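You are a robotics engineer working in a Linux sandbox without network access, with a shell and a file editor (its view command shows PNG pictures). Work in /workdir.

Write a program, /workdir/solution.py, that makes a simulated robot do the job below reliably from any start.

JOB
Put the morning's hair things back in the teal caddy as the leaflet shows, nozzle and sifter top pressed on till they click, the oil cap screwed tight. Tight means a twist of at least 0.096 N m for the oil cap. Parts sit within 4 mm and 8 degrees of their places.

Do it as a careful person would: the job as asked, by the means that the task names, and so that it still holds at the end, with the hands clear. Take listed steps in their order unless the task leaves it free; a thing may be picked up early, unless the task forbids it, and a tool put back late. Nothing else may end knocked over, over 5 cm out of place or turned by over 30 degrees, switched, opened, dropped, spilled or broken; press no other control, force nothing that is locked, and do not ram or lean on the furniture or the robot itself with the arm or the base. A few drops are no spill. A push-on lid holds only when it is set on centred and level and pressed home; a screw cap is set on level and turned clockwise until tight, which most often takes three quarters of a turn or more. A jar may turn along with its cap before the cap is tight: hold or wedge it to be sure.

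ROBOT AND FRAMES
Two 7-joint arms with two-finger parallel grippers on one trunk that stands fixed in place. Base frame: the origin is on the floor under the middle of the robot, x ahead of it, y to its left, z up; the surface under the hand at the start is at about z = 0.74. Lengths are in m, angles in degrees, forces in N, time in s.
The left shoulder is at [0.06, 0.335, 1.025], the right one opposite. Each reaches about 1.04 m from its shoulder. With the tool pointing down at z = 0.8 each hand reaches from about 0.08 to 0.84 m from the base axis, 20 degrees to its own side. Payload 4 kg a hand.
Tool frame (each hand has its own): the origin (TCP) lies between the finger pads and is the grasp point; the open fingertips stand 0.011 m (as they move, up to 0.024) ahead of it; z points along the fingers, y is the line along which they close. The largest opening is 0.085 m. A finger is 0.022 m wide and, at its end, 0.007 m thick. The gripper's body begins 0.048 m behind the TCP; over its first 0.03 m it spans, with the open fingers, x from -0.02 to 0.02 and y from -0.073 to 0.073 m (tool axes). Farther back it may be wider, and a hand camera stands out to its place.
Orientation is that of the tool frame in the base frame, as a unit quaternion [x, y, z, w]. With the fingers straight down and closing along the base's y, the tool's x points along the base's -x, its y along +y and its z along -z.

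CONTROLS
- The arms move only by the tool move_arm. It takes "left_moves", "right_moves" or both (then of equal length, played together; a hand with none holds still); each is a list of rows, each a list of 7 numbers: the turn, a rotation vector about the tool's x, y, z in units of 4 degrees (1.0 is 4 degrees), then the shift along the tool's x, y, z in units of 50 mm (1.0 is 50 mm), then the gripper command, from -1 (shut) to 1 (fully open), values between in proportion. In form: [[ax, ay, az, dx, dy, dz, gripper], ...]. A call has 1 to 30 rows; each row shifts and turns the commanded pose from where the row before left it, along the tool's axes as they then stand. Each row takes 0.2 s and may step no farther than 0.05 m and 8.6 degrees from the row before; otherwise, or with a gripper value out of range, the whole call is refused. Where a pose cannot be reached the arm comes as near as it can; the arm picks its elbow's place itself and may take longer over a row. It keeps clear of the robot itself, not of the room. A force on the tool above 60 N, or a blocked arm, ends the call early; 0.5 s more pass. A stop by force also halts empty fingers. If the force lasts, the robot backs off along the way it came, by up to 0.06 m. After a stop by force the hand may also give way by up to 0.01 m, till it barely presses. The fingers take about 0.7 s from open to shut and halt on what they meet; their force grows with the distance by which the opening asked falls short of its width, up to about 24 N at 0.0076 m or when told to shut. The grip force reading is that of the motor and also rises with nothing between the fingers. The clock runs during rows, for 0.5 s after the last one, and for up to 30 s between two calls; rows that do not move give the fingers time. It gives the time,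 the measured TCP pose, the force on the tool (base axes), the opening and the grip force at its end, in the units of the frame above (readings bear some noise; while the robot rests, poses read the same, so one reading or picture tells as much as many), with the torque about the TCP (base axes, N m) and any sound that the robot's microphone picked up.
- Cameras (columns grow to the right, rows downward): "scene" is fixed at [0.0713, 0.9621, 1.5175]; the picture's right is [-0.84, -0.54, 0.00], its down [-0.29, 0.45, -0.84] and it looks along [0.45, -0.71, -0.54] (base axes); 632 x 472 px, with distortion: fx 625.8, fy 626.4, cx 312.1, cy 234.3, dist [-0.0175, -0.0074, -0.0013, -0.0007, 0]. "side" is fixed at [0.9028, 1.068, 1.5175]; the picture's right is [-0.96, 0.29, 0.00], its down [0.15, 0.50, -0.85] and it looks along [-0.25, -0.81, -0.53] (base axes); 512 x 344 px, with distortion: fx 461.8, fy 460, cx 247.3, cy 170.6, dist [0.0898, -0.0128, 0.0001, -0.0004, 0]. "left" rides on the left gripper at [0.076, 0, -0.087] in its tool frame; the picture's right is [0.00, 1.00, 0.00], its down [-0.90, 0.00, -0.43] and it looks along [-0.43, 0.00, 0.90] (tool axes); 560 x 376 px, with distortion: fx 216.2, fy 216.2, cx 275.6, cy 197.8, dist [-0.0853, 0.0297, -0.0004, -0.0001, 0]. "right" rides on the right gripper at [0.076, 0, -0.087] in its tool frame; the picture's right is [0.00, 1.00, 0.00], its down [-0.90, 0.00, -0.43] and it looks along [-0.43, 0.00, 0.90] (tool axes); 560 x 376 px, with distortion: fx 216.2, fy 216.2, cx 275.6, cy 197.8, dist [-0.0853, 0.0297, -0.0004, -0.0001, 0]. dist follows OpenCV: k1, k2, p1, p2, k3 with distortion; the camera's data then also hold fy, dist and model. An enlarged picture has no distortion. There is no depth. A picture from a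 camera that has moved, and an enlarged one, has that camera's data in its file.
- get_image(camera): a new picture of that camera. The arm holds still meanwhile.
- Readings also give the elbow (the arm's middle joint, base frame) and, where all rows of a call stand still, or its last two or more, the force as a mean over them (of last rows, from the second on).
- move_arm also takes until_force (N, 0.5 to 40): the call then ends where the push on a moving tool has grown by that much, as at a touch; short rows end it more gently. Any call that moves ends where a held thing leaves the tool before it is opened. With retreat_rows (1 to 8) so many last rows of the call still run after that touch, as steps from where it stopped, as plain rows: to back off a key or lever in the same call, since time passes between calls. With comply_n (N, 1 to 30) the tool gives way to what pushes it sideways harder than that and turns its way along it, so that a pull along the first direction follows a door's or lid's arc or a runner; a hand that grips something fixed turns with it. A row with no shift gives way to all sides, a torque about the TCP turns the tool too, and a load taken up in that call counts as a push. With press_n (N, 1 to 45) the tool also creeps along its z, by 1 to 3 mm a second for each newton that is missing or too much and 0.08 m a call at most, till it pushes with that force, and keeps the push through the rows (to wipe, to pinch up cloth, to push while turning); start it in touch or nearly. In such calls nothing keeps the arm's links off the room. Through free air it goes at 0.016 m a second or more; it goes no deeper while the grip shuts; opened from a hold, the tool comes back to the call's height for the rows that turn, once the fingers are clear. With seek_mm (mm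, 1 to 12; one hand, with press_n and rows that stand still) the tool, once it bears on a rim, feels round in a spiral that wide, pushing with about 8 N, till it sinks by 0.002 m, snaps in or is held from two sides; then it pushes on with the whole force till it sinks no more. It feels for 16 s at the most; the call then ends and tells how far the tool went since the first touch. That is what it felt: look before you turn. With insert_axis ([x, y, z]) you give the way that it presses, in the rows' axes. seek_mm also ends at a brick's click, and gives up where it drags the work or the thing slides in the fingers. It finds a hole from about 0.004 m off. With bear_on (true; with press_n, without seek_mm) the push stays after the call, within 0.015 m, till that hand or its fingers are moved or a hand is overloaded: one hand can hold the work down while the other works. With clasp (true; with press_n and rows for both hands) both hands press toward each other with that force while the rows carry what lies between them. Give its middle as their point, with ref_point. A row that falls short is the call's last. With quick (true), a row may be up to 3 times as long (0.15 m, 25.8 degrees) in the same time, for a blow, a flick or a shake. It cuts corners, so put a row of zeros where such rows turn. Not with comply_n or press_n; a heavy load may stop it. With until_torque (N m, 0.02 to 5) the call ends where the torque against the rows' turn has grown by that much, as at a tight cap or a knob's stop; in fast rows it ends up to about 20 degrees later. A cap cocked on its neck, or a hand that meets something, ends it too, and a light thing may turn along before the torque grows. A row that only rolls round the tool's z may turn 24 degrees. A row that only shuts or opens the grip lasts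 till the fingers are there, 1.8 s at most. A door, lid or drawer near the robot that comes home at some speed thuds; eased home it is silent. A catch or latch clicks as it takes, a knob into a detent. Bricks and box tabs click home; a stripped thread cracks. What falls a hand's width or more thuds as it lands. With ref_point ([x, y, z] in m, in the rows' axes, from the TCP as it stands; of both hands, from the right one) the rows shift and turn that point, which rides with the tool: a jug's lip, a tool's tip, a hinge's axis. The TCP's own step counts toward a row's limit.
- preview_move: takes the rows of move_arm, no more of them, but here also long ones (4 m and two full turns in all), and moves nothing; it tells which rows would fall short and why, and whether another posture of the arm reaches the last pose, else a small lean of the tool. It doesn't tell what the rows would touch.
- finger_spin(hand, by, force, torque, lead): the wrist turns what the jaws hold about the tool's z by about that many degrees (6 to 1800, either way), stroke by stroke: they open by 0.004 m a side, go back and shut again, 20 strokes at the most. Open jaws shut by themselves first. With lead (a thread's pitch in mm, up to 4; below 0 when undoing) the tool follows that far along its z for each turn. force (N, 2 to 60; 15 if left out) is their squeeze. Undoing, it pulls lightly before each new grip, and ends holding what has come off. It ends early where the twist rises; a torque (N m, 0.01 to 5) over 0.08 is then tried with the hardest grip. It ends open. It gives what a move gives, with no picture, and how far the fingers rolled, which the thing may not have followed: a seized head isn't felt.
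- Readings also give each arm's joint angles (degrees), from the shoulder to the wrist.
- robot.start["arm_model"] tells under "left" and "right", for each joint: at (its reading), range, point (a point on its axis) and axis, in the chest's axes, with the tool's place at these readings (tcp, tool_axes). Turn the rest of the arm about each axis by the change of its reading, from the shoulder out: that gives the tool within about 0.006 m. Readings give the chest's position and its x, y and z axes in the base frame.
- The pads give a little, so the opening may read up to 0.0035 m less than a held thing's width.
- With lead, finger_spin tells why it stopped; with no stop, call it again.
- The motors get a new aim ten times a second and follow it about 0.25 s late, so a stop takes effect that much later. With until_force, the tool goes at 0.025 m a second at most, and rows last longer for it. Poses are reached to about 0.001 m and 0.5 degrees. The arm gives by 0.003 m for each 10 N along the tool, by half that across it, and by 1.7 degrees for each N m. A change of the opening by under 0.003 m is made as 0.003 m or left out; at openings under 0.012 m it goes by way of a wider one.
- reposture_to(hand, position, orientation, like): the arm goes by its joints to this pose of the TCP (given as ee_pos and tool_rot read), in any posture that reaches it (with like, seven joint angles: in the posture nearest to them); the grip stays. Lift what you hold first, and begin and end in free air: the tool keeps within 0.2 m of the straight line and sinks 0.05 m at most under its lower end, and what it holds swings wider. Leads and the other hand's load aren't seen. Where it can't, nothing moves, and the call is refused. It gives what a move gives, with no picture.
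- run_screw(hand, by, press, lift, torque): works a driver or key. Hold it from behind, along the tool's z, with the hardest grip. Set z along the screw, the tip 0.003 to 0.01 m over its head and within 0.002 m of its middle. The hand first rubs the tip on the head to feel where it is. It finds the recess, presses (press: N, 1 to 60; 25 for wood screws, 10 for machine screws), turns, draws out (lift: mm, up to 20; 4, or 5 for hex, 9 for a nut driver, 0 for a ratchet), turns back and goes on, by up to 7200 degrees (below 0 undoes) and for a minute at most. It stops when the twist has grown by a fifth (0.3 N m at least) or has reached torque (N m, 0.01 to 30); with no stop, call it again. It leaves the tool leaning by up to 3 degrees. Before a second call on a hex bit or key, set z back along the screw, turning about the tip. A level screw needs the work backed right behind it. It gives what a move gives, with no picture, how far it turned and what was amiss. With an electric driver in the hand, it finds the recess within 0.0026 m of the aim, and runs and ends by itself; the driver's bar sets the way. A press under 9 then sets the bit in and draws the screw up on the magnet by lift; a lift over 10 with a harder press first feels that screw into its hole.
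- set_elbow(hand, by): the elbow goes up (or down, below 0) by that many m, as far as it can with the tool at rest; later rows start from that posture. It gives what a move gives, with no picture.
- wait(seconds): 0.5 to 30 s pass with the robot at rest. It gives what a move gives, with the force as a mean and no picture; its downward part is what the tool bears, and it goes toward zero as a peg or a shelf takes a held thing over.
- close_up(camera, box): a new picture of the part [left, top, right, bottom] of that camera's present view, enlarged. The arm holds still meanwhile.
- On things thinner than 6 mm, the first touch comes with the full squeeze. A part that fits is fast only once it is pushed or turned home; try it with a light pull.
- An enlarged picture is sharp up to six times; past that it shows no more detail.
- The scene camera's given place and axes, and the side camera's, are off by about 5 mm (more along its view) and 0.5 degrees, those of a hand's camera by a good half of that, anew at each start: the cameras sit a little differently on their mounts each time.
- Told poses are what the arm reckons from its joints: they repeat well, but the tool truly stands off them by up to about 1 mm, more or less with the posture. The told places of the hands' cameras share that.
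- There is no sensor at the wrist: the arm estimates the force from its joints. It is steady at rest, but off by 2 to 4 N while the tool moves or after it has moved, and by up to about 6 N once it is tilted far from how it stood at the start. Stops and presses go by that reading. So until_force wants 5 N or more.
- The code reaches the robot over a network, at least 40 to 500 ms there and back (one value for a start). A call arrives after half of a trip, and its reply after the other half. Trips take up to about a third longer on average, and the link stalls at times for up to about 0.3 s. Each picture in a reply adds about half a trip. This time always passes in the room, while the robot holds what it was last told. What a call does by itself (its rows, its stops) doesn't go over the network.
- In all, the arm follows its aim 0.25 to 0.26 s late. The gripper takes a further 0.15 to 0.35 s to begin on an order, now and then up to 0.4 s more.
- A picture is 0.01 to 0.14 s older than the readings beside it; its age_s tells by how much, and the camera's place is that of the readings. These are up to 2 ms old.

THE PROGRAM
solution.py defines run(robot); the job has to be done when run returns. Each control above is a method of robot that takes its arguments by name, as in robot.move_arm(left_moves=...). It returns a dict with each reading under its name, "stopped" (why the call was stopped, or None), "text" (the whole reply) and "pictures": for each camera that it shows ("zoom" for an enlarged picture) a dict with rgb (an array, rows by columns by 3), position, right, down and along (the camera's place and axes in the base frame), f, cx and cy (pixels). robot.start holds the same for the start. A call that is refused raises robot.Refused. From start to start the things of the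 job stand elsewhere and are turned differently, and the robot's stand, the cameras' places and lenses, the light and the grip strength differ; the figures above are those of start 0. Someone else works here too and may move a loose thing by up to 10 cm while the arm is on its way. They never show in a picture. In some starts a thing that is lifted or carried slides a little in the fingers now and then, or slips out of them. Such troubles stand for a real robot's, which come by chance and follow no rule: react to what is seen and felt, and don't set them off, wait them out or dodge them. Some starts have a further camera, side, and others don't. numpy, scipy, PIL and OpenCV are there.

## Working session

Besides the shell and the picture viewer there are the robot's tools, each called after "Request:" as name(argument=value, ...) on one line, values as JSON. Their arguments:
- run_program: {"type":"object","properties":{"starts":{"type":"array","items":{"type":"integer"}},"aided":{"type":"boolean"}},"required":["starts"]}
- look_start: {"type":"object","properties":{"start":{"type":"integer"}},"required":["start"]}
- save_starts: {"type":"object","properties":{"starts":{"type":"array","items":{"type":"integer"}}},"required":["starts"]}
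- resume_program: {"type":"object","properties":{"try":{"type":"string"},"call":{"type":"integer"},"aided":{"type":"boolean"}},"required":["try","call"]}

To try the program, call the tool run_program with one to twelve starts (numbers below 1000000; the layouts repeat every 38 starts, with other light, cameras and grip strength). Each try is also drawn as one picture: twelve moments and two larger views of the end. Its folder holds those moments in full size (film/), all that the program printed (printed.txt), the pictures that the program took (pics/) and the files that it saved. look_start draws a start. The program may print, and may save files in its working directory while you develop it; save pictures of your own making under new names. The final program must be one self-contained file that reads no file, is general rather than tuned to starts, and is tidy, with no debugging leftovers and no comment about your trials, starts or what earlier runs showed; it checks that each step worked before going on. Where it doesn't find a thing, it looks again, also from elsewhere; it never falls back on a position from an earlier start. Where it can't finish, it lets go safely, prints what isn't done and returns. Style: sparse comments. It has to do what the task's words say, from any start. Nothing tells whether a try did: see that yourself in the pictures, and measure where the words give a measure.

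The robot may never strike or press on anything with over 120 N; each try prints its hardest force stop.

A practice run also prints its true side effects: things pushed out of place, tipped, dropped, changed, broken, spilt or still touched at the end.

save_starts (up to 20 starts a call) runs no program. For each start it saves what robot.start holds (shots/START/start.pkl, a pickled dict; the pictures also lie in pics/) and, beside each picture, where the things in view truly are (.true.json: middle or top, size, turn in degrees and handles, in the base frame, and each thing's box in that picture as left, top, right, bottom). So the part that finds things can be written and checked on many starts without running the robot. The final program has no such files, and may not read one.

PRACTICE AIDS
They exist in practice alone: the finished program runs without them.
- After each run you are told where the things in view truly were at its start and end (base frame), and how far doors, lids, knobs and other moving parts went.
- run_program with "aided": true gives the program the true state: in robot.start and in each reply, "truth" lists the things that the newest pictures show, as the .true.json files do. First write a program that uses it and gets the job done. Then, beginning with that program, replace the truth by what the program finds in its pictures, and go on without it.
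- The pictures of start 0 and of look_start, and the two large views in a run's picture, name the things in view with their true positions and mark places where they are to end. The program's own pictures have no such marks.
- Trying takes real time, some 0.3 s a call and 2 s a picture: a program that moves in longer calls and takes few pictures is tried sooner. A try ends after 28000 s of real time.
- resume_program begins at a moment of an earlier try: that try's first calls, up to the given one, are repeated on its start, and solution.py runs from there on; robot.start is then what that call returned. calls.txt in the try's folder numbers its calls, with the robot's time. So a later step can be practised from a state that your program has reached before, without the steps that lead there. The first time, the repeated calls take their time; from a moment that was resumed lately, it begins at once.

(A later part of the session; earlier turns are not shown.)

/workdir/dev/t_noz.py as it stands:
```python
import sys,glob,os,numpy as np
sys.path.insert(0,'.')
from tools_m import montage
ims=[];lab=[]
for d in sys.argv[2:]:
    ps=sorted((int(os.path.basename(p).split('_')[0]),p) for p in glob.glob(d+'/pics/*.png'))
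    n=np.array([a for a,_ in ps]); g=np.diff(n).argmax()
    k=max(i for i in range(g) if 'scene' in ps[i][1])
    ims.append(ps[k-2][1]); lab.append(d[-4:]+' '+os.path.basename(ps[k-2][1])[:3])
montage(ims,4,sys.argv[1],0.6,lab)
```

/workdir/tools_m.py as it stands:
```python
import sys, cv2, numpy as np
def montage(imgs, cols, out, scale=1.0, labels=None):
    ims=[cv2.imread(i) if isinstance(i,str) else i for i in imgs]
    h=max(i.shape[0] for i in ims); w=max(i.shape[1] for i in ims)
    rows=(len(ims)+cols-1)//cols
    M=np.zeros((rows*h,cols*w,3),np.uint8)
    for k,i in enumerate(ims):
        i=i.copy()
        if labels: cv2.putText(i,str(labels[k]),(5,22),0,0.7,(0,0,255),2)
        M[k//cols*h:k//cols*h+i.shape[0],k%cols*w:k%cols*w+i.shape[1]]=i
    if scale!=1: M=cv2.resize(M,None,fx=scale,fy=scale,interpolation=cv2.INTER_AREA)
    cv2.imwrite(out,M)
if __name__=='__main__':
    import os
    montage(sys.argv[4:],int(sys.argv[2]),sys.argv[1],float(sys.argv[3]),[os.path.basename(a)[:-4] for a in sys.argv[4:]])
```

View /workdir/tmp/n20.png

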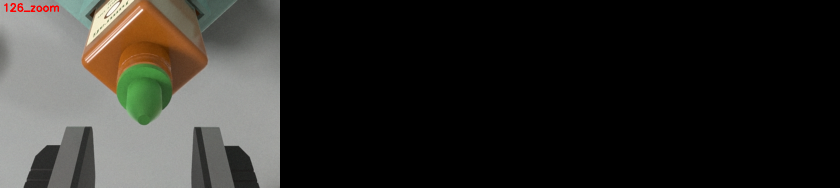

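Request:
run_program(starts=[2025,2026,2027,2028,2029,2030,2031,2032,2033,2034,2035,2036])

```text
start 2025: the program ran to its end; ended at 683 s after 417 calls; force stops 0; side effects: none; picture: runs/049_start2025/film.png
truly, at the start (base frame, m): hair care caddy middle [0.698, 0.246, 0.774], turned -91.0 degrees; coconut oil bottle middle [0.613, -0.028, 0.794], turned -90.0 degrees; powder shaker middle [0.454, 0.07, 0.798], turned -98.0 degrees; hair band jar middle [0.715, 0.059, 0.769], turned 61.0 degrees; small hairbrush middle [0.566, -0.145, 0.752], turned -80.0 degrees; wide-tooth comb middle [0.638, 0.484, 0.759], turned -80.0 degrees; dripper nozzle middle [0.596, 0.031, 0.754], turned -31.0 degrees; oil cap middle [0.53, 0.36, 0.762], turned -1.0 degrees; sifter top middle [0.722, -0.252, 0.75], turned 33.0 degrees; wooden rest middle [0.641, 0.461, 0.748], turned -80.0 degrees
truly, at the end (base frame, m): hair care caddy middle [0.698, 0.246, 0.774], turned -91.0 degrees; coconut oil bottle middle [0.67, 0.329, 0.808], turned -94.0 degrees; powder shaker middle [0.665, 0.165, 0.812], turned -93.0 degrees; hair band jar middle [0.664, 0.248, 0.783], turned 45.0 degrees; small hairbrush middle [0.736, 0.29, 0.839], turned -91.0 degrees; wide-tooth comb middle [0.739, 0.189, 0.841], turned -91.0 degrees; dripper nozzle middle [0.67, 0.329, 0.869], turned -4.0 degrees; oil cap middle [0.67, 0.329, 0.867], turned -19.0 degrees; sifter top middle [0.665, 0.165, 0.869], turned 105.0 degrees
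Everything is back in the caddy.

start 2026: the program ran to its end; ended at 521 s after 403 calls; force stops 0; side effects: none; picture: runs/049_start2026/film.png
truly, at the start (base frame, m): hair care caddy middle [0.496, 0.036, 0.774], turned 130.0 degrees; coconut oil bottle middle [0.663, 0.072, 0.794], turned 1.0 degrees; powder shaker middle [0.733, 0.125, 0.798], turned 19.0 degrees; hair band jar middle [0.714, -0.148, 0.769], turned 81.0 degrees; small hairbrush middle [0.733, -0.257, 0.752], turned -77.0 degrees; wide-tooth comb middle [0.708, 0.344, 0.759], turned -94.0 degrees; dripper nozzle middle [0.575, 0.289, 0.754], turned 162.0 degrees; oil cap middle [0.569, 0.232, 0.762], turned 179.0 degrees; sifter top middle [0.569, -0.213, 0.75], turned -40.0 degrees; wooden rest middle [0.705, 0.321, 0.748], turned -94.0 degrees; medium heated roller middle [0.588, 0.51, 0.771], turned 90.0 degrees; large heated roller middle [0.658, 0.51, 0.771], turned 90.0 degrees; heater lead middle [0.681, 0.475, 0.743]; large heated roller middle [0.588, 0.58, 0.771], turned 90.0 degrees; small heated roller middle [0.728, 0.51, 0.771], turned 90.0 degrees
truly, at the end (base frame, m): hair care caddy middle [0.496, 0.036, 0.774], turned 130.0 degrees; coconut oil bottle middle [0.572, -0.008, 0.808], turned -52.0 degrees; powder shaker middle [0.467, 0.118, 0.812], turned 131.0 degrees; hair band jar middle [0.522, 0.058, 0.783], turned 122.0 degrees; small hairbrush middle [0.497, -0.023, 0.839], turned 133.0 degrees; wide-tooth comb middle [0.43, 0.05, 0.841], turned 129.0 degrees; dripper nozzle middle [0.572, -0.008, 0.869], turned 141.0 degrees; oil cap middle [0.572, -0.008, 0.867], turned 156.0 degrees; sifter top middle [0.467, 0.118, 0.869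], turned 17.0 degrees
Everything is back in the caddy.

start 2027: the program ran to its end; ended at 605 s after 397 calls; force stops 0; side effects: none; picture: runs/049_start2027/film.png
truly, at the start (base frame, m): hair care caddy middle [0.485, -0.092, 0.774], turned 42.0 degrees; coconut oil bottle middle [0.515, 0.119, 0.794], turned 104.0 degrees; powder shaker middle [0.714, -0.042, 0.798], turned -162.0 degrees; hair band jar middle [0.52, -0.295, 0.769], turned 94.0 degrees; small hairbrush middle [0.672, -0.362, 0.752], turned -81.0 degrees; wide-tooth comb middle [0.657, 0.231, 0.759], turned -86.0 degrees; dripper nozzle middle [0.731, 0.189, 0.76], turned 161.0 degrees; oil cap middle [0.429, 0.095, 0.762], turned -91.0 degrees; sifter top middle [0.619, -0.452, 0.75], turned 150.0 degrees; wooden rest middle [0.658, 0.208, 0.748], turned -86.0 degrees; medium heated roller middle [0.538, 0.41, 0.771], turned 90.0 degrees
truly, at the end (base frame, m): hair care caddy middle [0.485, -0.092, 0.774], turned 42.0 degrees; coconut oil bottle middle [0.444, -0.17, 0.808], turned 41.0 degrees; powder shaker middle [0.565, -0.06, 0.812], turned 44.0 degrees; hair band jar middle [0.508, -0.117, 0.783], turned -163.0 degrees; small hairbrush middle [0.427, -0.095, 0.839], turned 42.0 degrees; wide-tooth comb middle [0.498, -0.023, 0.841], turned 43.0 degrees; dripper nozzle middle [0.444, -0.17, 0.869], turned 111.0 degrees; oil cap middle [0.444, -0.17, 0.867], turned -110.0 degrees; sifter top middle [0.565, -0.06, 0.869], turned -143.0 degrees; medium heated roller middle [0.538, 0.41, 0.771], turned 90.0 degrees
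Everything is back in the caddy.

start 2028: the program ran to its end; ended at 761 s after 434 calls; force stops 0; side effects: none; picture: runs/049_start2028/film.png
truly, at the start (base frame, m): hair care caddy middle [0.583, 0.029, 0.774], turned -92.0 degrees; coconut oil bottle middle [0.702, -0.004, 0.794], turned 134.0 degrees; powder shaker middle [0.565, -0.338, 0.798], turned -93.0 degrees; hair band jar middle [0.435, -0.129, 0.769], turned -7.0 degrees; small hairbrush middle [0.552, -0.252, 0.752], turned -91.0 degrees; wide-tooth comb middle [0.566, 0.266, 0.759], turned -81.0 degrees; dripper nozzle middle [0.69, 0.082, 0.754], turned -3.0 degrees; oil cap middle [0.359, 0.157, 0.762], turned -30.0 degrees; sifter top middle [0.439, 0.03, 0.75], turned 17.0 degrees; wooden rest middle [0.569, 0.243, 0.748], turned -81.0 degrees
truly, at the end (base frame, m): hair care caddy middle [0.583, 0.029, 0.774], turned -92.0 degrees; coconut oil bottle middle [0.556, 0.113, 0.808], turned 86.0 degrees; powder shaker middle [0.55, -0.052, 0.812], turned -93.0 degrees; hair band jar middle [0.549, 0.03, 0.783], turned 6.0 degrees; small hairbrush middle [0.622, 0.072, 0.839], turned -92.0 degrees; wide-tooth comb middle [0.624, -0.026, 0.841], turned -92.0 degrees; dripper nozzle middle [0.556, 0.113, 0.87], turned -20.0 degrees; oil cap middle [0.556, 0.113, 0.867], turned -50.0 degrees; sifter top middle [0.55, -0.052, 0.869], turned 30.0 degrees
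Everything is back in the caddy.

start 2029: the program ran to its end; ended at 614 s after 438 calls; force stops 0; side effects: none; picture: runs/049_start2029/film.png
truly, at the start (base frame, m): hair care caddy middle [0.559, 0.013, 0.774], turned 6.0 degrees; coconut oil bottle middle [0.778, 0.153, 0.794], turned 88.0 degrees; powder shaker middle [0.763, -0.351, 0.798], turned 125.0 degrees; hair band jar middle [0.807, -0.146, 0.769], turned -5.0 degrees; small hairbrush middle [0.673, -0.163, 0.752], turned -60.0 degrees; wide-tooth comb middle [0.615, 0.376, 0.759], turned -95.0 degrees; dripper nozzle middle [0.728, 0.174, 0.754], turned -85.0 degrees; oil cap middle [0.676, 0.137, 0.762], turned 15.0 degrees; sifter top middle [0.515, -0.136, 0.75], turned -93.0 degrees; wooden rest middle [0.612, 0.353, 0.748], turned -95.0 degrees
truly, at the end (base frame, m): hair care caddy middle [0.559, 0.013, 0.774], turned 6.0 degrees; coconut oil bottle middle [0.481, -0.026, 0.808], turned 4.0 degrees; powder shaker middle [0.644, -0.008, 0.812], turned 5.0 degrees; hair band jar middle [0.563, -0.021, 0.783], turned 16.0 degrees; small hairbrush middle [0.511, 0.045, 0.839], turned 6.0 degrees; wide-tooth comb middle [0.608, 0.061, 0.841], turned 7.0 degrees; dripper nozzle middle [0.481, -0.026, 0.869], turned -113.0 degrees; oil cap middle [0.481, -0.026, 0.867], turned 4.0 degrees; sifter top middle [0.644, -0.008, 0.869], turned -58.0 degrees
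Everything is back in the caddy.

start 2030: the program ran to its end; ended at 609 s after 390 calls; force stops 0; side effects: none; picture: runs/049_start2030/film.png
truly, at the start (base frame, m): hair care caddy middle [0.629, 0.111, 0.774], turned -94.0 degrees; coconut oil bottle middle [0.631, 0.292, 0.794], turned 29.0 degrees; powder shaker middle [0.758, 0.068, 0.798], turned -63.0 degrees; hair band jar middle [0.745, -0.144, 0.769], turned -176.0 degrees; small hairbrush middle [0.6, -0.167, 0.752], turned -71.0 degrees; wide-tooth comb middle [0.649, 0.428, 0.759], turned -88.0 degrees; dripper nozzle middle [0.395, 0.251, 0.754], turned 119.0 degrees; oil cap middle [0.494, 0.042, 0.762], turned 161.0 degrees; sifter top middle [0.496, 0.205, 0.75], turned -67.0 degrees; wooden rest middle [0.649, 0.405, 0.748], turned -88.0 degrees; medium heated roller middle [0.588, 0.56, 0.771], turned 90.0 degrees; large heated roller middle [0.658, 0.56, 0.771], turned 90.0 degrees; heater lead middle [0.681, 0.525, 0.743]; small heated roller middle [0.728, 0.56, 0.771], turned 90.0 degrees; large heated roller middle [0.588, 0.63, 0.771], turned 90.0 degrees; small heated roller middle [0.658, 0.63, 0.771], turned 90.0 degrees
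truly, at the end (base frame, m): hair care caddy middle [0.629, 0.111, 0.774], turned -94.0 degrees; coconut oil bottle middle [0.605, 0.195, 0.808], turned 84.0 degrees; powder shaker middle [0.592, 0.032, 0.812], turned -97.0 degrees; hair band jar middle [0.595, 0.115, 0.783], turned -90.0 degrees; small hairbrush middle [0.669, 0.153, 0.839], turned -94.0 degrees; wide-tooth comb middle [0.666, 0.052, 0.841], turned -94.0 degrees; oil cap middle [0.605, 0.195, 0.867], turned 170.0 degrees; sifter top middle [0.592, 0.032, 0.869], turned -90.0 degrees
Everything is back in the caddy.

start 2031: the program ran to its end; ended at 644 s after 523 calls; force stops 0; side effects: none; picture: runs/049_start2031/film.png
truly, at the start (base frame, m): hair care caddy middle [0.538, 0.156, 0.774], turned -56.0 degrees; coconut oil bottle middle [0.721, 0.225, 0.794], turned 165.0 degrees; powder shaker middle [0.472, -0.127, 0.798], turned -17.0 degrees; hair band jar middle [0.74, -0.313, 0.769], turned 174.0 degrees; small hairbrush middle [0.679, -0.226, 0.752], turned -92.0 degrees; wide-tooth comb middle [0.667, 0.404, 0.759], turned -94.0 degrees; dripper nozzle middle [0.732, 0.292, 0.754], turned 66.0 degrees; oil cap middle [0.495, 0.361, 0.762], turned 170.0 degrees; sifter top middle [0.589, -0.126, 0.75], turned 117.0 degrees; wooden rest middle [0.665, 0.381, 0.748], turned -94.0 degrees; medium heated roller middle [0.538, 0.56, 0.771], turned 90.0 degrees; heater lead middle [0.631, 0.525, 0.743]; large heated roller middle [0.608, 0.56, 0.771], turned 90.0 degrees; small heated roller middle [0.678, 0.56, 0.771], turned 90.0 degrees; caddy leaflet middle [0.875, 0.076, 0.873], turned -92.0 degrees; large heated roller middle [0.538, 0.63, 0.771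], turned 90.0 degrees
truly, at the end (base frame, m): hair care caddy middle [0.538, 0.156, 0.774], turned -56.0 degrees; coconut oil bottle middle [0.467, 0.208, 0.808], turned 122.0 degrees; powder shaker middle [0.558, 0.072, 0.812], turned -57.0 degrees; hair band jar middle [0.509, 0.138, 0.783], turned -138.0 degrees; small hairbrush middle [0.544, 0.214, 0.839], turned -56.0 degrees; wide-tooth comb middle [0.603, 0.135, 0.841], turned -57.0 degrees; oil cap middle [0.467, 0.208, 0.867], turned 157.0 degrees; sifter top middle [0.558, 0.072, 0.869], turned 127.0 degrees
Trouble: the oil bottle slipped out of the fingers.
Trouble: the nozzle is not where it was thought to be.
Trouble: the sifter top slipped out of the fingers.
Everything is back in the caddy.

start 2032: the program ran to its end; ended at 699 s after 522 calls; force stops 0; side effects: none; picture: runs/049_start2032/film.png
truly, at the start (base frame, m): hair care caddy middle [0.66, -0.047, 0.774], turned 97.0 degrees; coconut oil bottle middle [0.512, 0.031, 0.794], turned 53.0 degrees; powder shaker middle [0.782, 0.065, 0.798], turned 95.0 degrees; hair band jar middle [0.482, -0.053, 0.769], turned 165.0 degrees; small hairbrush middle [0.656, -0.341, 0.752], turned -98.0 degrees; wide-tooth comb middle [0.67, 0.25, 0.759], turned -123.0 degrees; dripper nozzle middle [0.517, -0.123, 0.754], turned -59.0 degrees; oil cap middle [0.791, -0.041, 0.762], turned 15.0 degrees; sifter top middle [0.747, -0.466, 0.75], turned -10.0 degrees; wooden rest middle [0.657, 0.231, 0.748], turned -123.0 degrees; medium heated roller middle [0.638, 0.46, 0.771], turned 90.0 degrees; caddy leaflet middle [0.94, 0.078, 0.873], turned -87.0 degrees
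truly, at the end (base frame, m): hair care caddy middle [0.66, -0.047, 0.774], turned 96.0 degrees; coconut oil bottle middle [0.699, -0.125, 0.808], turned 95.0 degrees; powder shaker middle [0.68, 0.038, 0.812], turned 97.0 degrees; hair band jar middle [0.694, -0.042, 0.783], turned -129.0 degrees; small hairbrush middle [0.628, -0.095, 0.839], turned 97.0 degrees; wide-tooth comb middle [0.612, 0.004, 0.841], turned 96.0 degrees; oil cap middle [0.699, -0.125, 0.867], turned 18.0 degrees; sifter top middle [0.68, 0.038, 0.869], turned 57.0 degrees
Trouble: the powder shaker slipped out of the fingers.
Everything is back in the caddy.

start 2033: the program ran to its end; ended at 585 s after 449 calls; force stops 0; side effects: none; picture: runs/049_start2033/film.png
truly, at the start (base frame, m): hair care caddy middle [0.653, -0.025, 0.774], turned 146.0 degrees; coconut oil bottle middle [0.434, -0.056, 0.794], turned 51.0 degrees; powder shaker middle [0.603, -0.284, 0.798], turned 104.0 degrees; hair band jar middle [0.757, -0.378, 0.769], turned 111.0 degrees; small hairbrush middle [0.602, -0.398, 0.752], turned -89.0 degrees; wide-tooth comb middle [0.574, 0.288, 0.759], turned -92.0 degrees; dripper nozzle middle [0.533, 0.17, 0.754], turned -34.0 degrees; oil cap middle [0.393, 0.1, 0.762], turned 130.0 degrees; sifter top middle [0.458, -0.232, 0.75], turned 175.0 degrees; wooden rest middle [0.573, 0.265, 0.748], turned -92.0 degrees
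truly, at the end (base frame, m): hair care caddy middle [0.653, -0.025, 0.774], turned 146.0 degrees; coconut oil bottle middle [0.738, -0.046, 0.808], turned -36.0 degrees; powder shaker middle [0.601, 0.044, 0.812], turned 146.0 degrees; hair band jar middle [0.672, 0.003, 0.783], turned 152.0 degrees; small hairbrush middle [0.669, -0.081, 0.839], turned 146.0 degrees; wide-tooth comb middle [0.584, -0.031, 0.841], turned 146.0 degrees; dripper nozzle middle [0.738, -0.046, 0.87], turned -116.0 degrees; oil cap middle [0.738, -0.046, 0.867], turned 80.0 degrees; sifter top middle [0.601, 0.044, 0.869], turned 112.0 degrees
Everything is back in the caddy.

start 2034: the program ran to its end; ended at 582 s after 384 calls; force stops 0; side effects: none; picture: runs/049_start2034/film.png
truly, at the start (base frame, m): hair care caddy middle [0.679, -0.07, 0.774], turned -97.0 degrees; coconut oil bottle middle [0.816, -0.049, 0.794], turned -176.0 degrees; powder shaker middle [0.538, -0.155, 0.798], turned 144.0 degrees; hair band jar middle [0.435, -0.172, 0.769], turned -79.0 degrees; small hairbrush middle [0.753, -0.298, 0.752], turned -104.0 degrees; wide-tooth comb middle [0.592, 0.231, 0.759], turned -90.0 degrees; dripper nozzle middle [0.508, -0.066, 0.754], turned -125.0 degrees; oil cap middle [0.61, 0.102, 0.762], turned 95.0 degrees; sifter top middle [0.53, 0.04, 0.75], turned 45.0 degrees; wooden rest middle [0.591, 0.208, 0.748], turned -90.0 degrees
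truly, at the end (base frame, m): hair care caddy middle [0.679, -0.07, 0.774], turned -98.0 degrees; coconut oil bottle middle [0.66, 0.016, 0.808], turned -100.0 degrees; powder shaker middle [0.638, -0.147, 0.812], turned -98.0 degrees; hair band jar middle [0.645, -0.065, 0.783], turned -42.0 degrees; small hairbrush middle [0.722, -0.031, 0.839], turned -98.0 degrees; wide-tooth comb middle [0.712, -0.13, 0.841], turned -98.0 degrees; dripper nozzle middle [0.66, 0.016, 0.869], turned -103.0 degrees; oil cap middle [0.66, 0.016, 0.867], turned 70.0 degrees; sifter top middle [0.638, -0.147, 0.869], turned 0.0 degrees
Everything is back in the caddy.

start 2035: the program ran to its end; ended at 512 s after 385 calls; force stops 0; side effects: none; picture: runs/049_start2035/film.png
truly, at the start (base frame, m): hair care caddy middle [0.56, 0.102, 0.774], turned -83.0 degrees; coconut oil bottle middle [0.691, 0.226, 0.794], turned 111.0 degrees; powder shaker middle [0.688, -0.048, 0.798], turned 86.0 degrees; hair band jar middle [0.564, -0.204, 0.769], turned -47.0 degrees; small hairbrush middle [0.708, -0.192, 0.752], turned -88.0 degrees; wide-tooth comb middle [0.571, 0.382, 0.759], turned -73.0 degrees; dripper nozzle middle [0.43, 0.181, 0.754], turned -50.0 degrees; oil cap middle [0.392, 0.12, 0.762], turned -81.0 degrees; sifter top middle [0.446, -0.083, 0.75], turned 20.0 degrees; wooden rest middle [0.577, 0.36, 0.748], turned -73.0 degrees; medium heated roller middle [0.538, 0.56, 0.771], turned 90.0 degrees; caddy leaflet middle [0.877, 0.07, 0.873], turned -90.0 degrees; heater lead middle [0.631, 0.525, 0.743]; large heated roller middle [0.608, 0.56, 0.771], turned 90.0 degrees
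truly, at the end (base frame, m): hair care caddy middle [0.56, 0.102, 0.774], turned -83.0 degrees; coconut oil bottle middle [0.521, 0.18, 0.808], turned 94.0 degrees; powder shaker middle [0.54, 0.016, 0.812], turned -83.0 degrees; hair band jar middle [0.527, 0.098, 0.783], turned 140.0 degrees; small hairbrush middle [0.592, 0.151, 0.839], turned -83.0 degrees; wide-tooth comb middle [0.608, 0.053, 0.841], turned -85.0 degrees; dripper nozzle middle [0.521, 0.18, 0.869], turned -61.0 degrees; oil cap middle [0.521, 0.18, 0.867], turned -77.0 degrees; sifter top middle [0.54, 0.016, 0.869], turned 42.0 degrees
Everything is back in the caddy.

start 2036: the program ran to its end; ended at 535 s after 394 calls; force stops 0; side effects: none; picture: runs/049_start2036/film.png
truly, at the start (base frame, m): hair care caddy middle [0.644, 0.032, 0.774], turned -88.0 degrees; coconut oil bottle middle [0.512, 0.214, 0.794], turned -52.0 degrees; powder shaker middle [0.694, -0.21, 0.798], turned 160.0 degrees; hair band jar middle [0.503, -0.067, 0.769], turned 87.0 degrees; small hairbrush middle [0.533, -0.228, 0.752], turned -75.0 degrees; wide-tooth comb middle [0.68, 0.33, 0.759], turned -102.0 degrees; dripper nozzle middle [0.694, 0.197, 0.754], turned -134.0 degrees; oil cap middle [0.496, 0.005, 0.762], turned 64.0 degrees; sifter top middle [0.761, -0.016, 0.75], turned -173.0 degrees; wooden rest middle [0.675, 0.308, 0.748], turned -102.0 degrees; medium heated roller middle [0.588, 0.51, 0.771], turned 90.0 degrees; large heated roller middle [0.658, 0.51, 0.771], turned 90.0 degrees; heater lead middle [0.681, 0.475, 0.743]; large heated roller middle [0.588, 0.58, 0.771], turned 90.0 degrees; small heated roller middle [0.728, 0.51, 0.771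], turned 90.0 degrees
truly, at the end (base frame, m): hair care caddy middle [0.644, 0.032, 0.774], turned -89.0 degrees; coconut oil bottle middle [0.613, 0.113, 0.808], turned -91.0 degrees; powder shaker middle [0.615, -0.051, 0.812], turned -86.0 degrees; hair band jar middle [0.61, 0.032, 0.783], turned 88.0 degrees; small hairbrush middle [0.682, 0.077, 0.839], turned -89.0 degrees; wide-tooth comb middle [0.688, -0.023, 0.841], turned -89.0 degrees; dripper nozzle middle [0.612, 0.113, 0.87], turned -151.0 degrees; oil cap middle [0.613, 0.113, 0.867], turned 78.0 degrees; sifter top middle [0.615, -0.051, 0.869], turned -158.0 degrees
Everything is back in the caddy.
```

```bash
cd /workdir; cat > dev/t_end2.py <<'EOF'
import sys,numpy as np
# rows: start; caddy x y yaw; bottle x y yaw; shaker x y yaw; jar x y; brush x y yaw; comb x y yaw (mm, deg)
seats=[(-82,-30,180),(82,-30,360),(0,-34,0),(-45,37.4,360),(54,42,360)]
for line in sys.stdin:
    g=[list(map(float,p.split())) for p in line.split(';')]
    cx,cy,yaw=g[1]; a=np.radians(yaw); R=np.array([[np.cos(a),np.sin(a)],[-np.sin(a),np.cos(a)]])
    d=[np.linalg.norm(R@(np.array(p[:2])-(cx,cy))-s[:2]) for p,s in zip(g[2:],seats)]
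    e=[abs((p[2]-yaw+s[2]/2)%s[2]-s[2]/2) for p,s in zip(g[2:],seats) if s[2]]
    print(int(g[0][0]),'worst %.1f mm %.0f deg'%(max(d),max(e)))
EOF
python dev/t_end2.py <<'EOF'
2025;698 246 -91;670 329 -94;665 165 -93;664 248;736 290 -91;739 189 -91
2026;496 36 130;572 -8 -52;467 118 131;522 58;497 -23 133;430 50 129
2027;485 -92 42;444 -170 41;565 -60 44;508 -117;427 -95 42;498 -23 43
2028;583 29 -92;556 113 86;550 -52 -93;549 30;622 72 -92;624 -26 -92
2029;559 13 6;481 -26 4;644 -8 5;563 -21;511 45 6;608 61 7
2030;629 111 -94;605 195 84;592 32 -97;595 115;669 153 -94;666 52 -94
2031;538 156 -56;467 208 122;558 72 -57;509 138;544 214 -56;603 135 -57
2032;660 -47 96;699 -125 95;680 38 97;694 -42;628 -95 97;612 4 96
2033;653 -25 146;738 -46 -36;601 44 146;672 3;669 -81 146;584 -31 146
2034;679 -70 -98;660 16 -100;638 -147 -98;645 -65;722 -31 -98;712 -130 -98
2035;560 102 -83;521 180 94;540 16 -83;527 98;592 151 -83;608 53 -85
2036;644 32 -89;613 113 -91;615 -51 -86;610 32;682 77 -89;688 -23 -89
EOF
python dev/t_noz.py tmp/noz49.png runs/049_start2030 runs/049_start2031 runs/049_start2032
```

```text
2025 worst 2.3 mm 3 deg
2026 worst 1.0 mm 3 deg
2027 worst 1.9 mm 2 deg
2028 worst 1.0 mm 2 deg
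2029 worst 0.8 mm 2 deg
2030 worst 2.5 mm 3 deg
2031 worst 1.3 mm 2 deg
2032 worst 1.8 mm 1 deg
2033 worst 1.9 mm 2 deg
2034 worst 1.3 mm 2 deg
2035 worst 1.0 mm 3 deg
2036 worst 2.0 mm 3 deg
```

View /workdir/tmp/noz49.png

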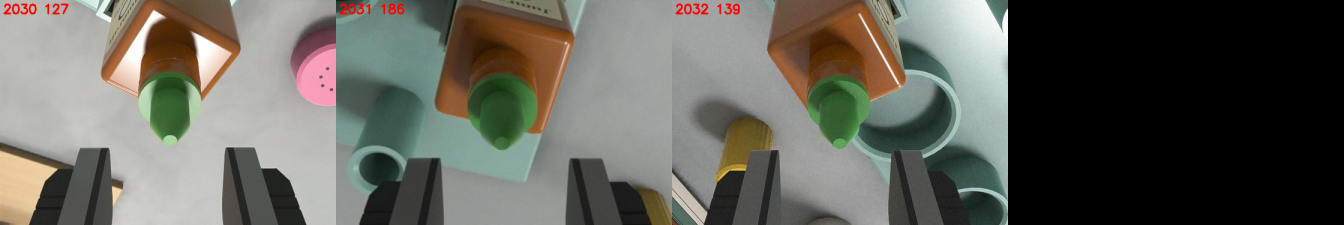

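View /workdir/runs/049_start2031/film.png

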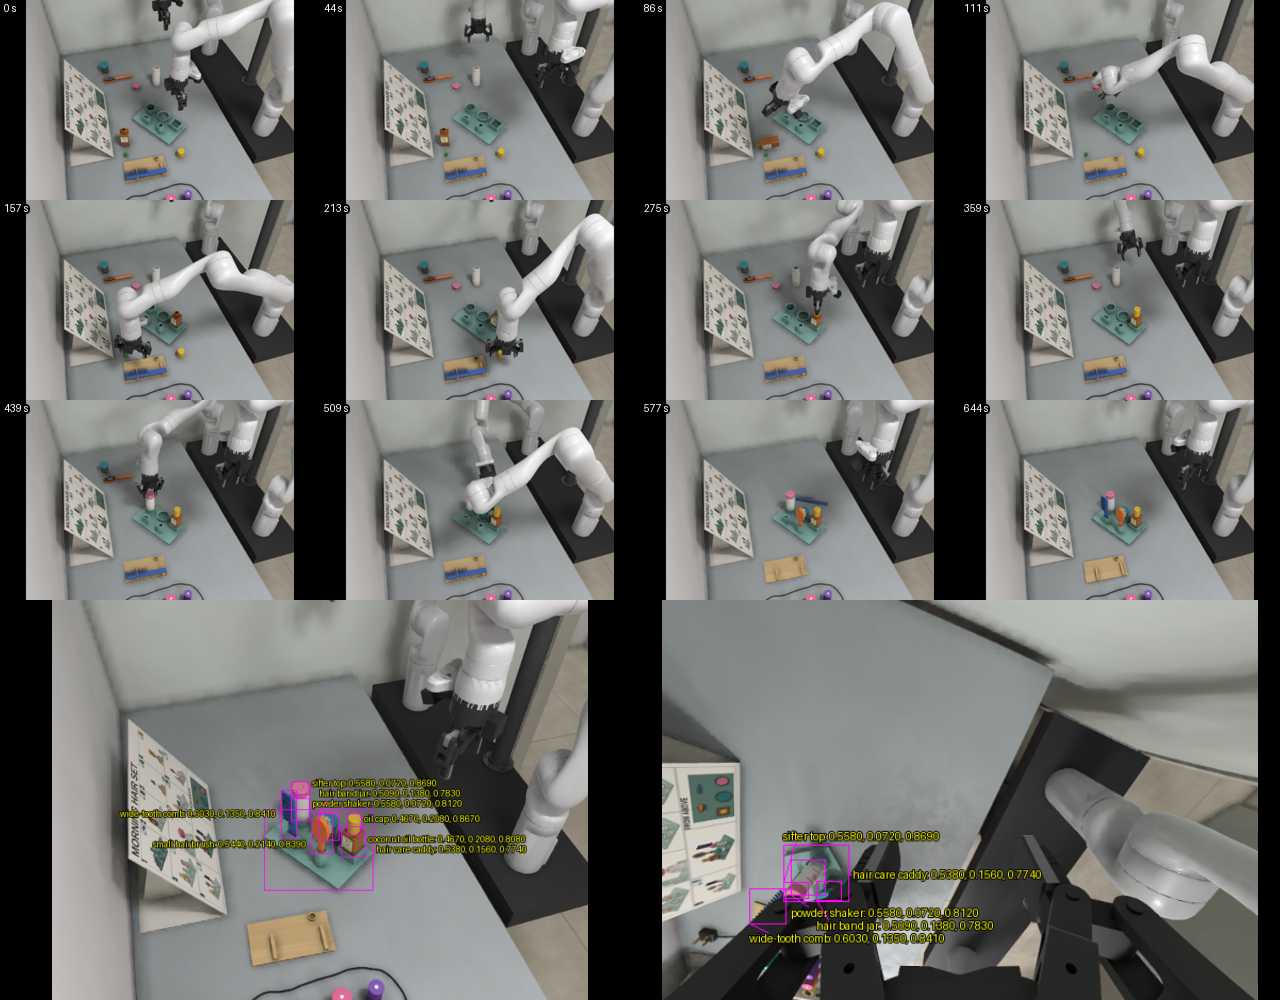

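View /workdir/runs/049_start2032/film.png

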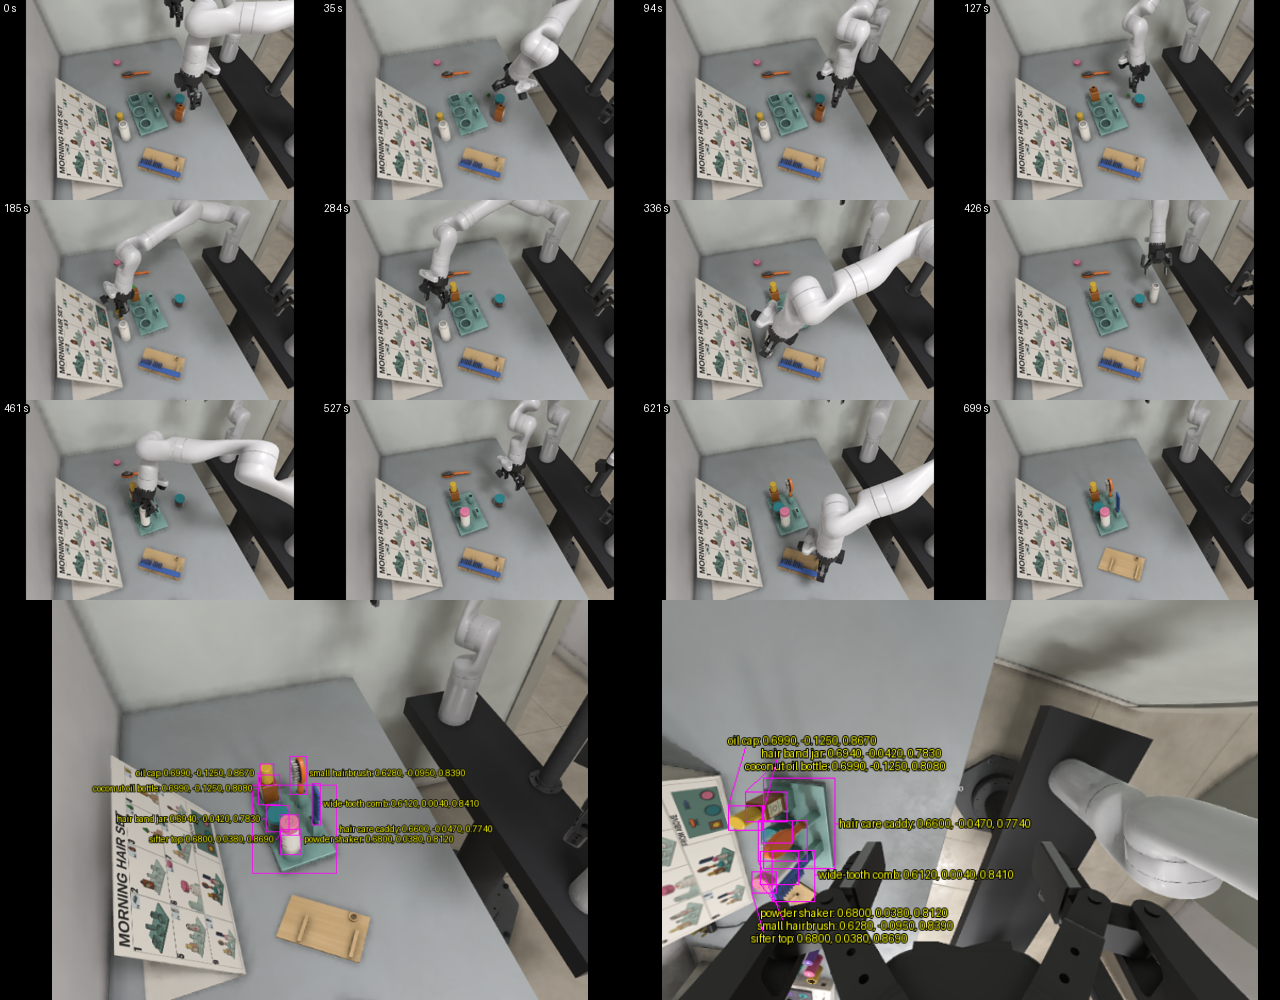

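Request:
run_program(starts=[2037,2038,2039,2040,2041,2042,2043])

```text
start 2037: the program ran to its end; ended at 583 s after 426 calls; force stops 0; side effects: none; picture: runs/050_start2037/film.png
truly, at the start (base frame, m): hair care caddy middle [0.5, -0.004, 0.774], turned 1.0 degrees; coconut oil bottle middle [0.724, 0.159, 0.794], turned -137.0 degrees; powder shaker middle [0.578, -0.219, 0.798], turned 17.0 degrees; hair band jar middle [0.725, -0.139, 0.769], turned -130.0 degrees; small hairbrush middle [0.485, -0.362, 0.752], turned -75.0 degrees; wide-tooth comb middle [0.5, 0.334, 0.759], turned -84.0 degrees; dripper nozzle middle [0.469, 0.174, 0.754], turned -96.0 degrees; oil cap middle [0.679, -0.043, 0.762], turned 143.0 degrees; sifter top middle [0.454, -0.17, 0.75], turned -103.0 degrees; wooden rest middle [0.502, 0.311, 0.748], turned -84.0 degrees; caddy leaflet middle [0.877, -0.03, 0.873], turned -90.0 degrees; medium heated roller middle [0.538, 0.46, 0.771], turned 90.0 degrees; heater lead middle [0.631, 0.425, 0.743]; large heated roller middle [0.608, 0.46, 0.771], turned 90.0 degrees
truly, at the end (base frame, m): hair care caddy middle [0.5, -0.004, 0.774], turned 1.0 degrees; coconut oil bottle middle [0.418, -0.035, 0.808], turned 179.0 degrees; powder shaker middle [0.582, -0.033, 0.812], turned 1.0 degrees; hair band jar middle [0.499, -0.038, 0.783], turned -116.0 degrees; small hairbrush middle [0.454, 0.033, 0.839], turned 2.0 degrees; wide-tooth comb middle [0.555, 0.039, 0.841], turned 0.0 degrees; oil cap middle [0.418, -0.035, 0.867], turned 174.0 degrees; sifter top middle [0.582, -0.033, 0.869], turned -72.0 degrees; wooden rest middle [0.502, 0.311, 0.748], turned -84.0 degrees; medium heated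 roller middle [0.538, 0.46, 0.771], turned 90.0 degrees
Trouble: the fingers did not close on the hair band jar.
Everything is back in the caddy.

start 2038: the program ran to its end; ended at 1221 s after 1006 calls; force stops 0; side effects: none; picture: runs/050_start2038/film.png
truly, at the start (base frame, m): hair care caddy middle [0.747, 0.107, 0.774], turned 94.0 degrees; coconut oil bottle middle [0.65, 0.336, 0.794], turned 170.0 degrees; powder shaker middle [0.629, 0.0, 0.798], turned 86.0 degrees; hair band jar middle [0.509, 0.007, 0.769], turned -107.0 degrees; small hairbrush middle [0.642, -0.104, 0.752], turned -67.0 degrees; wide-tooth comb middle [0.657, 0.454, 0.759], turned -86.0 degrees; dripper nozzle middle [0.784, 0.293, 0.754], turned 97.0 degrees; oil cap middle [0.582, 0.298, 0.762], turned 74.0 degrees; sifter top middle [0.513, 0.116, 0.75], turned 88.0 degrees; wooden rest middle [0.658, 0.431, 0.748], turned -86.0 degrees
truly, at the end (base frame, m): hair care caddy middle [0.747, 0.107, 0.774], turned 94.0 degrees; coconut oil bottle middle [0.783, 0.027, 0.808], turned 92.0 degrees; powder shaker middle [0.772, 0.191, 0.812], turned 94.0 degrees; hair band jar middle [0.782, 0.109, 0.783], turned -88.0 degrees; small hairbrush middle [0.713, 0.059, 0.839], turned 94.0 degrees; wide-tooth comb middle [0.702, 0.16, 0.841], turned 94.0 degrees; dripper nozzle middle [0.783, 0.027, 0.869], turned 98.0 degrees; oil cap middle [0.783, 0.027, 0.867], turned 104.0 degrees; sifter top middle [0.772, 0.191, 0.869], turned 166.0 degrees
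Trouble: the left hand did not get where it was sent.
Everything is back in the caddy.

start 2039: the program ran to its end; ended at 754 s after 486 calls; force stops 0; side effects: none; picture: runs/050_start2039/film.png
truly, at the start (base frame, m): hair care caddy middle [0.624, 0.071, 0.774], turned -78.0 degrees; coconut oil bottle middle [0.701, 0.277, 0.794], turned 108.0 degrees; powder shaker middle [0.741, -0.128, 0.798], turned 119.0 degrees; hair band jar middle [0.785, 0.001, 0.769], turned 148.0 degrees; small hairbrush middle [0.63, -0.261, 0.752], turned -102.0 degrees; wide-tooth comb middle [0.762, 0.435, 0.759], turned -94.0 degrees; dripper nozzle middle [0.758, 0.165, 0.754], turned 130.0 degrees; oil cap middle [0.554, 0.304, 0.762], turned -114.0 degrees; sifter top middle [0.576, -0.17, 0.75], turned -98.0 degrees; wooden rest middle [0.76, 0.412, 0.748], turned -94.0 degrees
truly, at the end (base frame, m): hair care caddy middle [0.624, 0.071, 0.774], turned -78.0 degrees; coconut oil bottle middle [0.576, 0.144, 0.808], turned 101.0 degrees; powder shaker middle [0.612, -0.015, 0.812], turned -77.0 degrees; hair band jar middle [0.591, 0.062, 0.783], turned 131.0 degrees; small hairbrush middle [0.651, 0.122, 0.839], turned -78.0 degrees; wide-tooth comb middle [0.676, 0.024, 0.841], turned -78.0 degrees; dripper nozzle middle [0.577, 0.144, 0.87], turned 122.0 degrees; oil cap middle [0.576, 0.144, 0.867], turned -116.0 degrees; sifter top middle [0.612, -0.015, 0.869], turned -74.0 degrees
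Trouble: the fingers did not close on the oil cap.
Everything is back in the caddy.

start 2040: the program ran to its end; ended at 553 s after 400 calls; force stops 0; side effects: none; picture: runs/050_start2040/film.png
truly, at the start (base frame, m): hair care caddy middle [0.497, -0.064, 0.774], turned -101.0 degrees; coconut oil bottle middle [0.725, 0.032, 0.794], turned 73.0 degrees; powder shaker middle [0.635, 0.123, 0.798], turned -63.0 degrees; hair band jar middle [0.712, -0.062, 0.769], turned 95.0 degrees; small hairbrush middle [0.534, -0.321, 0.752], turned -124.0 degrees; wide-tooth comb middle [0.669, 0.392, 0.759], turned -94.0 degrees; dripper nozzle middle [0.509, 0.331, 0.754], turned 72.0 degrees; oil cap middle [0.607, 0.193, 0.762], turned -166.0 degrees; sifter top middle [0.636, -0.102, 0.75], turned 81.0 degrees
truly, at the end (base frame, m): hair care caddy middle [0.497, -0.064, 0.774], turned -101.0 degrees; coconut oil bottle middle [0.483, 0.022, 0.808], turned 77.0 degrees; powder shaker middle [0.452, -0.14, 0.812], turned -101.0 degrees; hair band jar middle [0.463, -0.059, 0.783], turned 9.0 degrees; small hairbrush middle [0.543, -0.027, 0.839], turned -103.0 degrees; wide-tooth comb middle [0.528, -0.126, 0.841], turned -100.0 degrees; dripper nozzle middle [0.483, 0.022, 0.869], turned 29.0 degrees; oil cap middle [0.483, 0.022, 0.867], turned 150.0 degrees; sifter top middle [0.452, -0.14, 0.869], turned 69.0 degrees
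Everything is back in the caddy.

start 2041: the program ran to its end; ended at 591 s after 457 calls; force stops 0; side effects: none; picture: runs/050_start2041/film.png
truly, at the start (base frame, m): hair care caddy middle [0.508, 0.059, 0.774], turned -105.0 degrees; coconut oil bottle middle [0.696, 0.151, 0.794], turned 58.0 degrees; powder shaker middle [0.65, -0.149, 0.798], turned -160.0 degrees; hair band jar middle [0.439, -0.124, 0.769], turned -90.0 degrees; small hairbrush middle [0.526, -0.27, 0.752], turned -117.0 degrees; wide-tooth comb middle [0.627, 0.344, 0.759], turned -123.0 degrees; dripper nozzle middle [0.392, 0.235, 0.754], turned 144.0 degrees; oil cap middle [0.664, -0.029, 0.762], turned -176.0 degrees; sifter top middle [0.651, 0.044, 0.75], turned -163.0 degrees; wooden rest middle [0.614, 0.325, 0.748], turned -123.0 degrees; medium heated roller middle [0.538, 0.51, 0.771], turned 90.0 degrees; heater lead middle [0.631, 0.475, 0.743]; large heated roller middle [0.608, 0.51, 0.771], turned 90.0 degrees; caddy leaflet middle [0.873, 0.008, 0.873], turned -90.0 degrees; small heated roller middle [0.678, 0.51, 0.771], turned 90.0 degrees
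truly, at the end (base frame, m): hair care caddy middle [0.508, 0.059, 0.774], turned -105.0 degrees; coconut oil bottle middle [0.499, 0.146, 0.808], turned 73.0 degrees; powder shaker middle [0.458, -0.013, 0.812], turned -102.0 degrees; hair band jar middle [0.475, 0.068, 0.783], turned -25.0 degrees; small hairbrush middle [0.556, 0.094, 0.839], turned -105.0 degrees; wide-tooth comb middle [0.534, -0.006, 0.841], turned -106.0 degrees; oil cap middle [0.499, 0.146, 0.867], turned -149.0 degrees; sifter top middle [0.458, -0.013, 0.869], turned -167.0 degrees
Trouble: the hairbrush slipped out of the fingers.
Everything is back in the caddy.

start 2042: the program ran to its end; ended at 482 s after 391 calls; force stops 0; side effects: none; picture: runs/050_start2042/film.png
truly, at the start (base frame, m): hair care caddy middle [0.66, -0.018, 0.774], turned -97.0 degrees; coconut oil bottle middle [0.514, 0.149, 0.794], turned 0.0 degrees; powder shaker middle [0.814, 0.077, 0.798], turned -14.0 degrees; hair band jar middle [0.504, -0.078, 0.769], turned 178.0 degrees; small hairbrush middle [0.723, -0.261, 0.752], turned -70.0 degrees; wide-tooth comb middle [0.683, 0.353, 0.759], turned -98.0 degrees; dripper nozzle middle [0.721, 0.147, 0.754], turned -81.0 degrees; oil cap middle [0.478, 0.073, 0.762], turned -124.0 degrees; sifter top middle [0.703, -0.397, 0.75], turned 29.0 degrees; wooden rest middle [0.679, 0.331, 0.748], turned -98.0 degrees; medium heated roller middle [0.638, 0.51, 0.771], turned 90.0 degrees; large heated roller middle [0.708, 0.51, 0.771], turned 90.0 degrees; heater lead middle [0.731, 0.475, 0.743]
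truly, at the end (base frame, m): hair care caddy middle [0.66, -0.018, 0.774], turned -97.0 degrees; coconut oil bottle middle [0.641, 0.068, 0.808], turned -99.0 degrees; powder shaker middle [0.62, -0.096, 0.812], turned -94.0 degrees; hair band jar middle [0.628, -0.013, 0.783], turned 155.0 degrees; small hairbrush middle [0.704, 0.022, 0.839], turned -97.0 degrees; wide-tooth comb middle [0.696, -0.077, 0.841], turned -97.0 degrees; dripper nozzle middle [0.641, 0.068, 0.869], turned -66.0 degrees; oil cap middle [0.641, 0.068, 0.869], turned 177.0 degrees; sifter top middle [0.62, -0.096, 0.869], turned 58.0 degrees
Everything is back in the caddy.

start 2043: the program ran to its end; ended at 554 s after 444 calls; force stops 0; side effects: none; picture: runs/050_start2043/film.png
truly, at the start (base frame, m): hair care caddy middle [0.444, 0.005, 0.774], turned 164.0 degrees; coconut oil bottle middle [0.663, 0.117, 0.794], turned -17.0 degrees; powder shaker middle [0.752, 0.211, 0.798], turned 84.0 degrees; hair band jar middle [0.705, 0.031, 0.769], turned 78.0 degrees; small hairbrush middle [0.59, -0.261, 0.752], turned -99.0 degrees; wide-tooth comb middle [0.564, 0.427, 0.759], turned -90.0 degrees; dripper nozzle middle [0.511, 0.242, 0.754], turned -171.0 degrees; oil cap middle [0.784, 0.042, 0.762], turned -86.0 degrees; sifter top middle [0.776, -0.143, 0.75], turned 50.0 degrees; wooden rest middle [0.563, 0.404, 0.748], turned -90.0 degrees
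truly, at the end (base frame, m): hair care caddy middle [0.444, 0.005, 0.774], turned 164.0 degrees; coconut oil bottle middle [0.531, 0.011, 0.808], turned -18.0 degrees; powder shaker middle [0.374, 0.057, 0.812], turned 164.0 degrees; hair band jar middle [0.453, 0.038, 0.783], turned 47.0 degrees; small hairbrush middle [0.477, -0.044, 0.839], turned 165.0 degrees; wide-tooth comb middle [0.381, -0.021, 0.841], turned 164.0 degrees; dripper nozzle middle [0.531, 0.011, 0.87], turned 140.0 degrees; oil cap middle [0.531, 0.011, 0.867], turned -106.0 degrees; sifter top middle [0.374, 0.057, 0.869], turned 94.0 degrees
Everything is back in the caddy.
```

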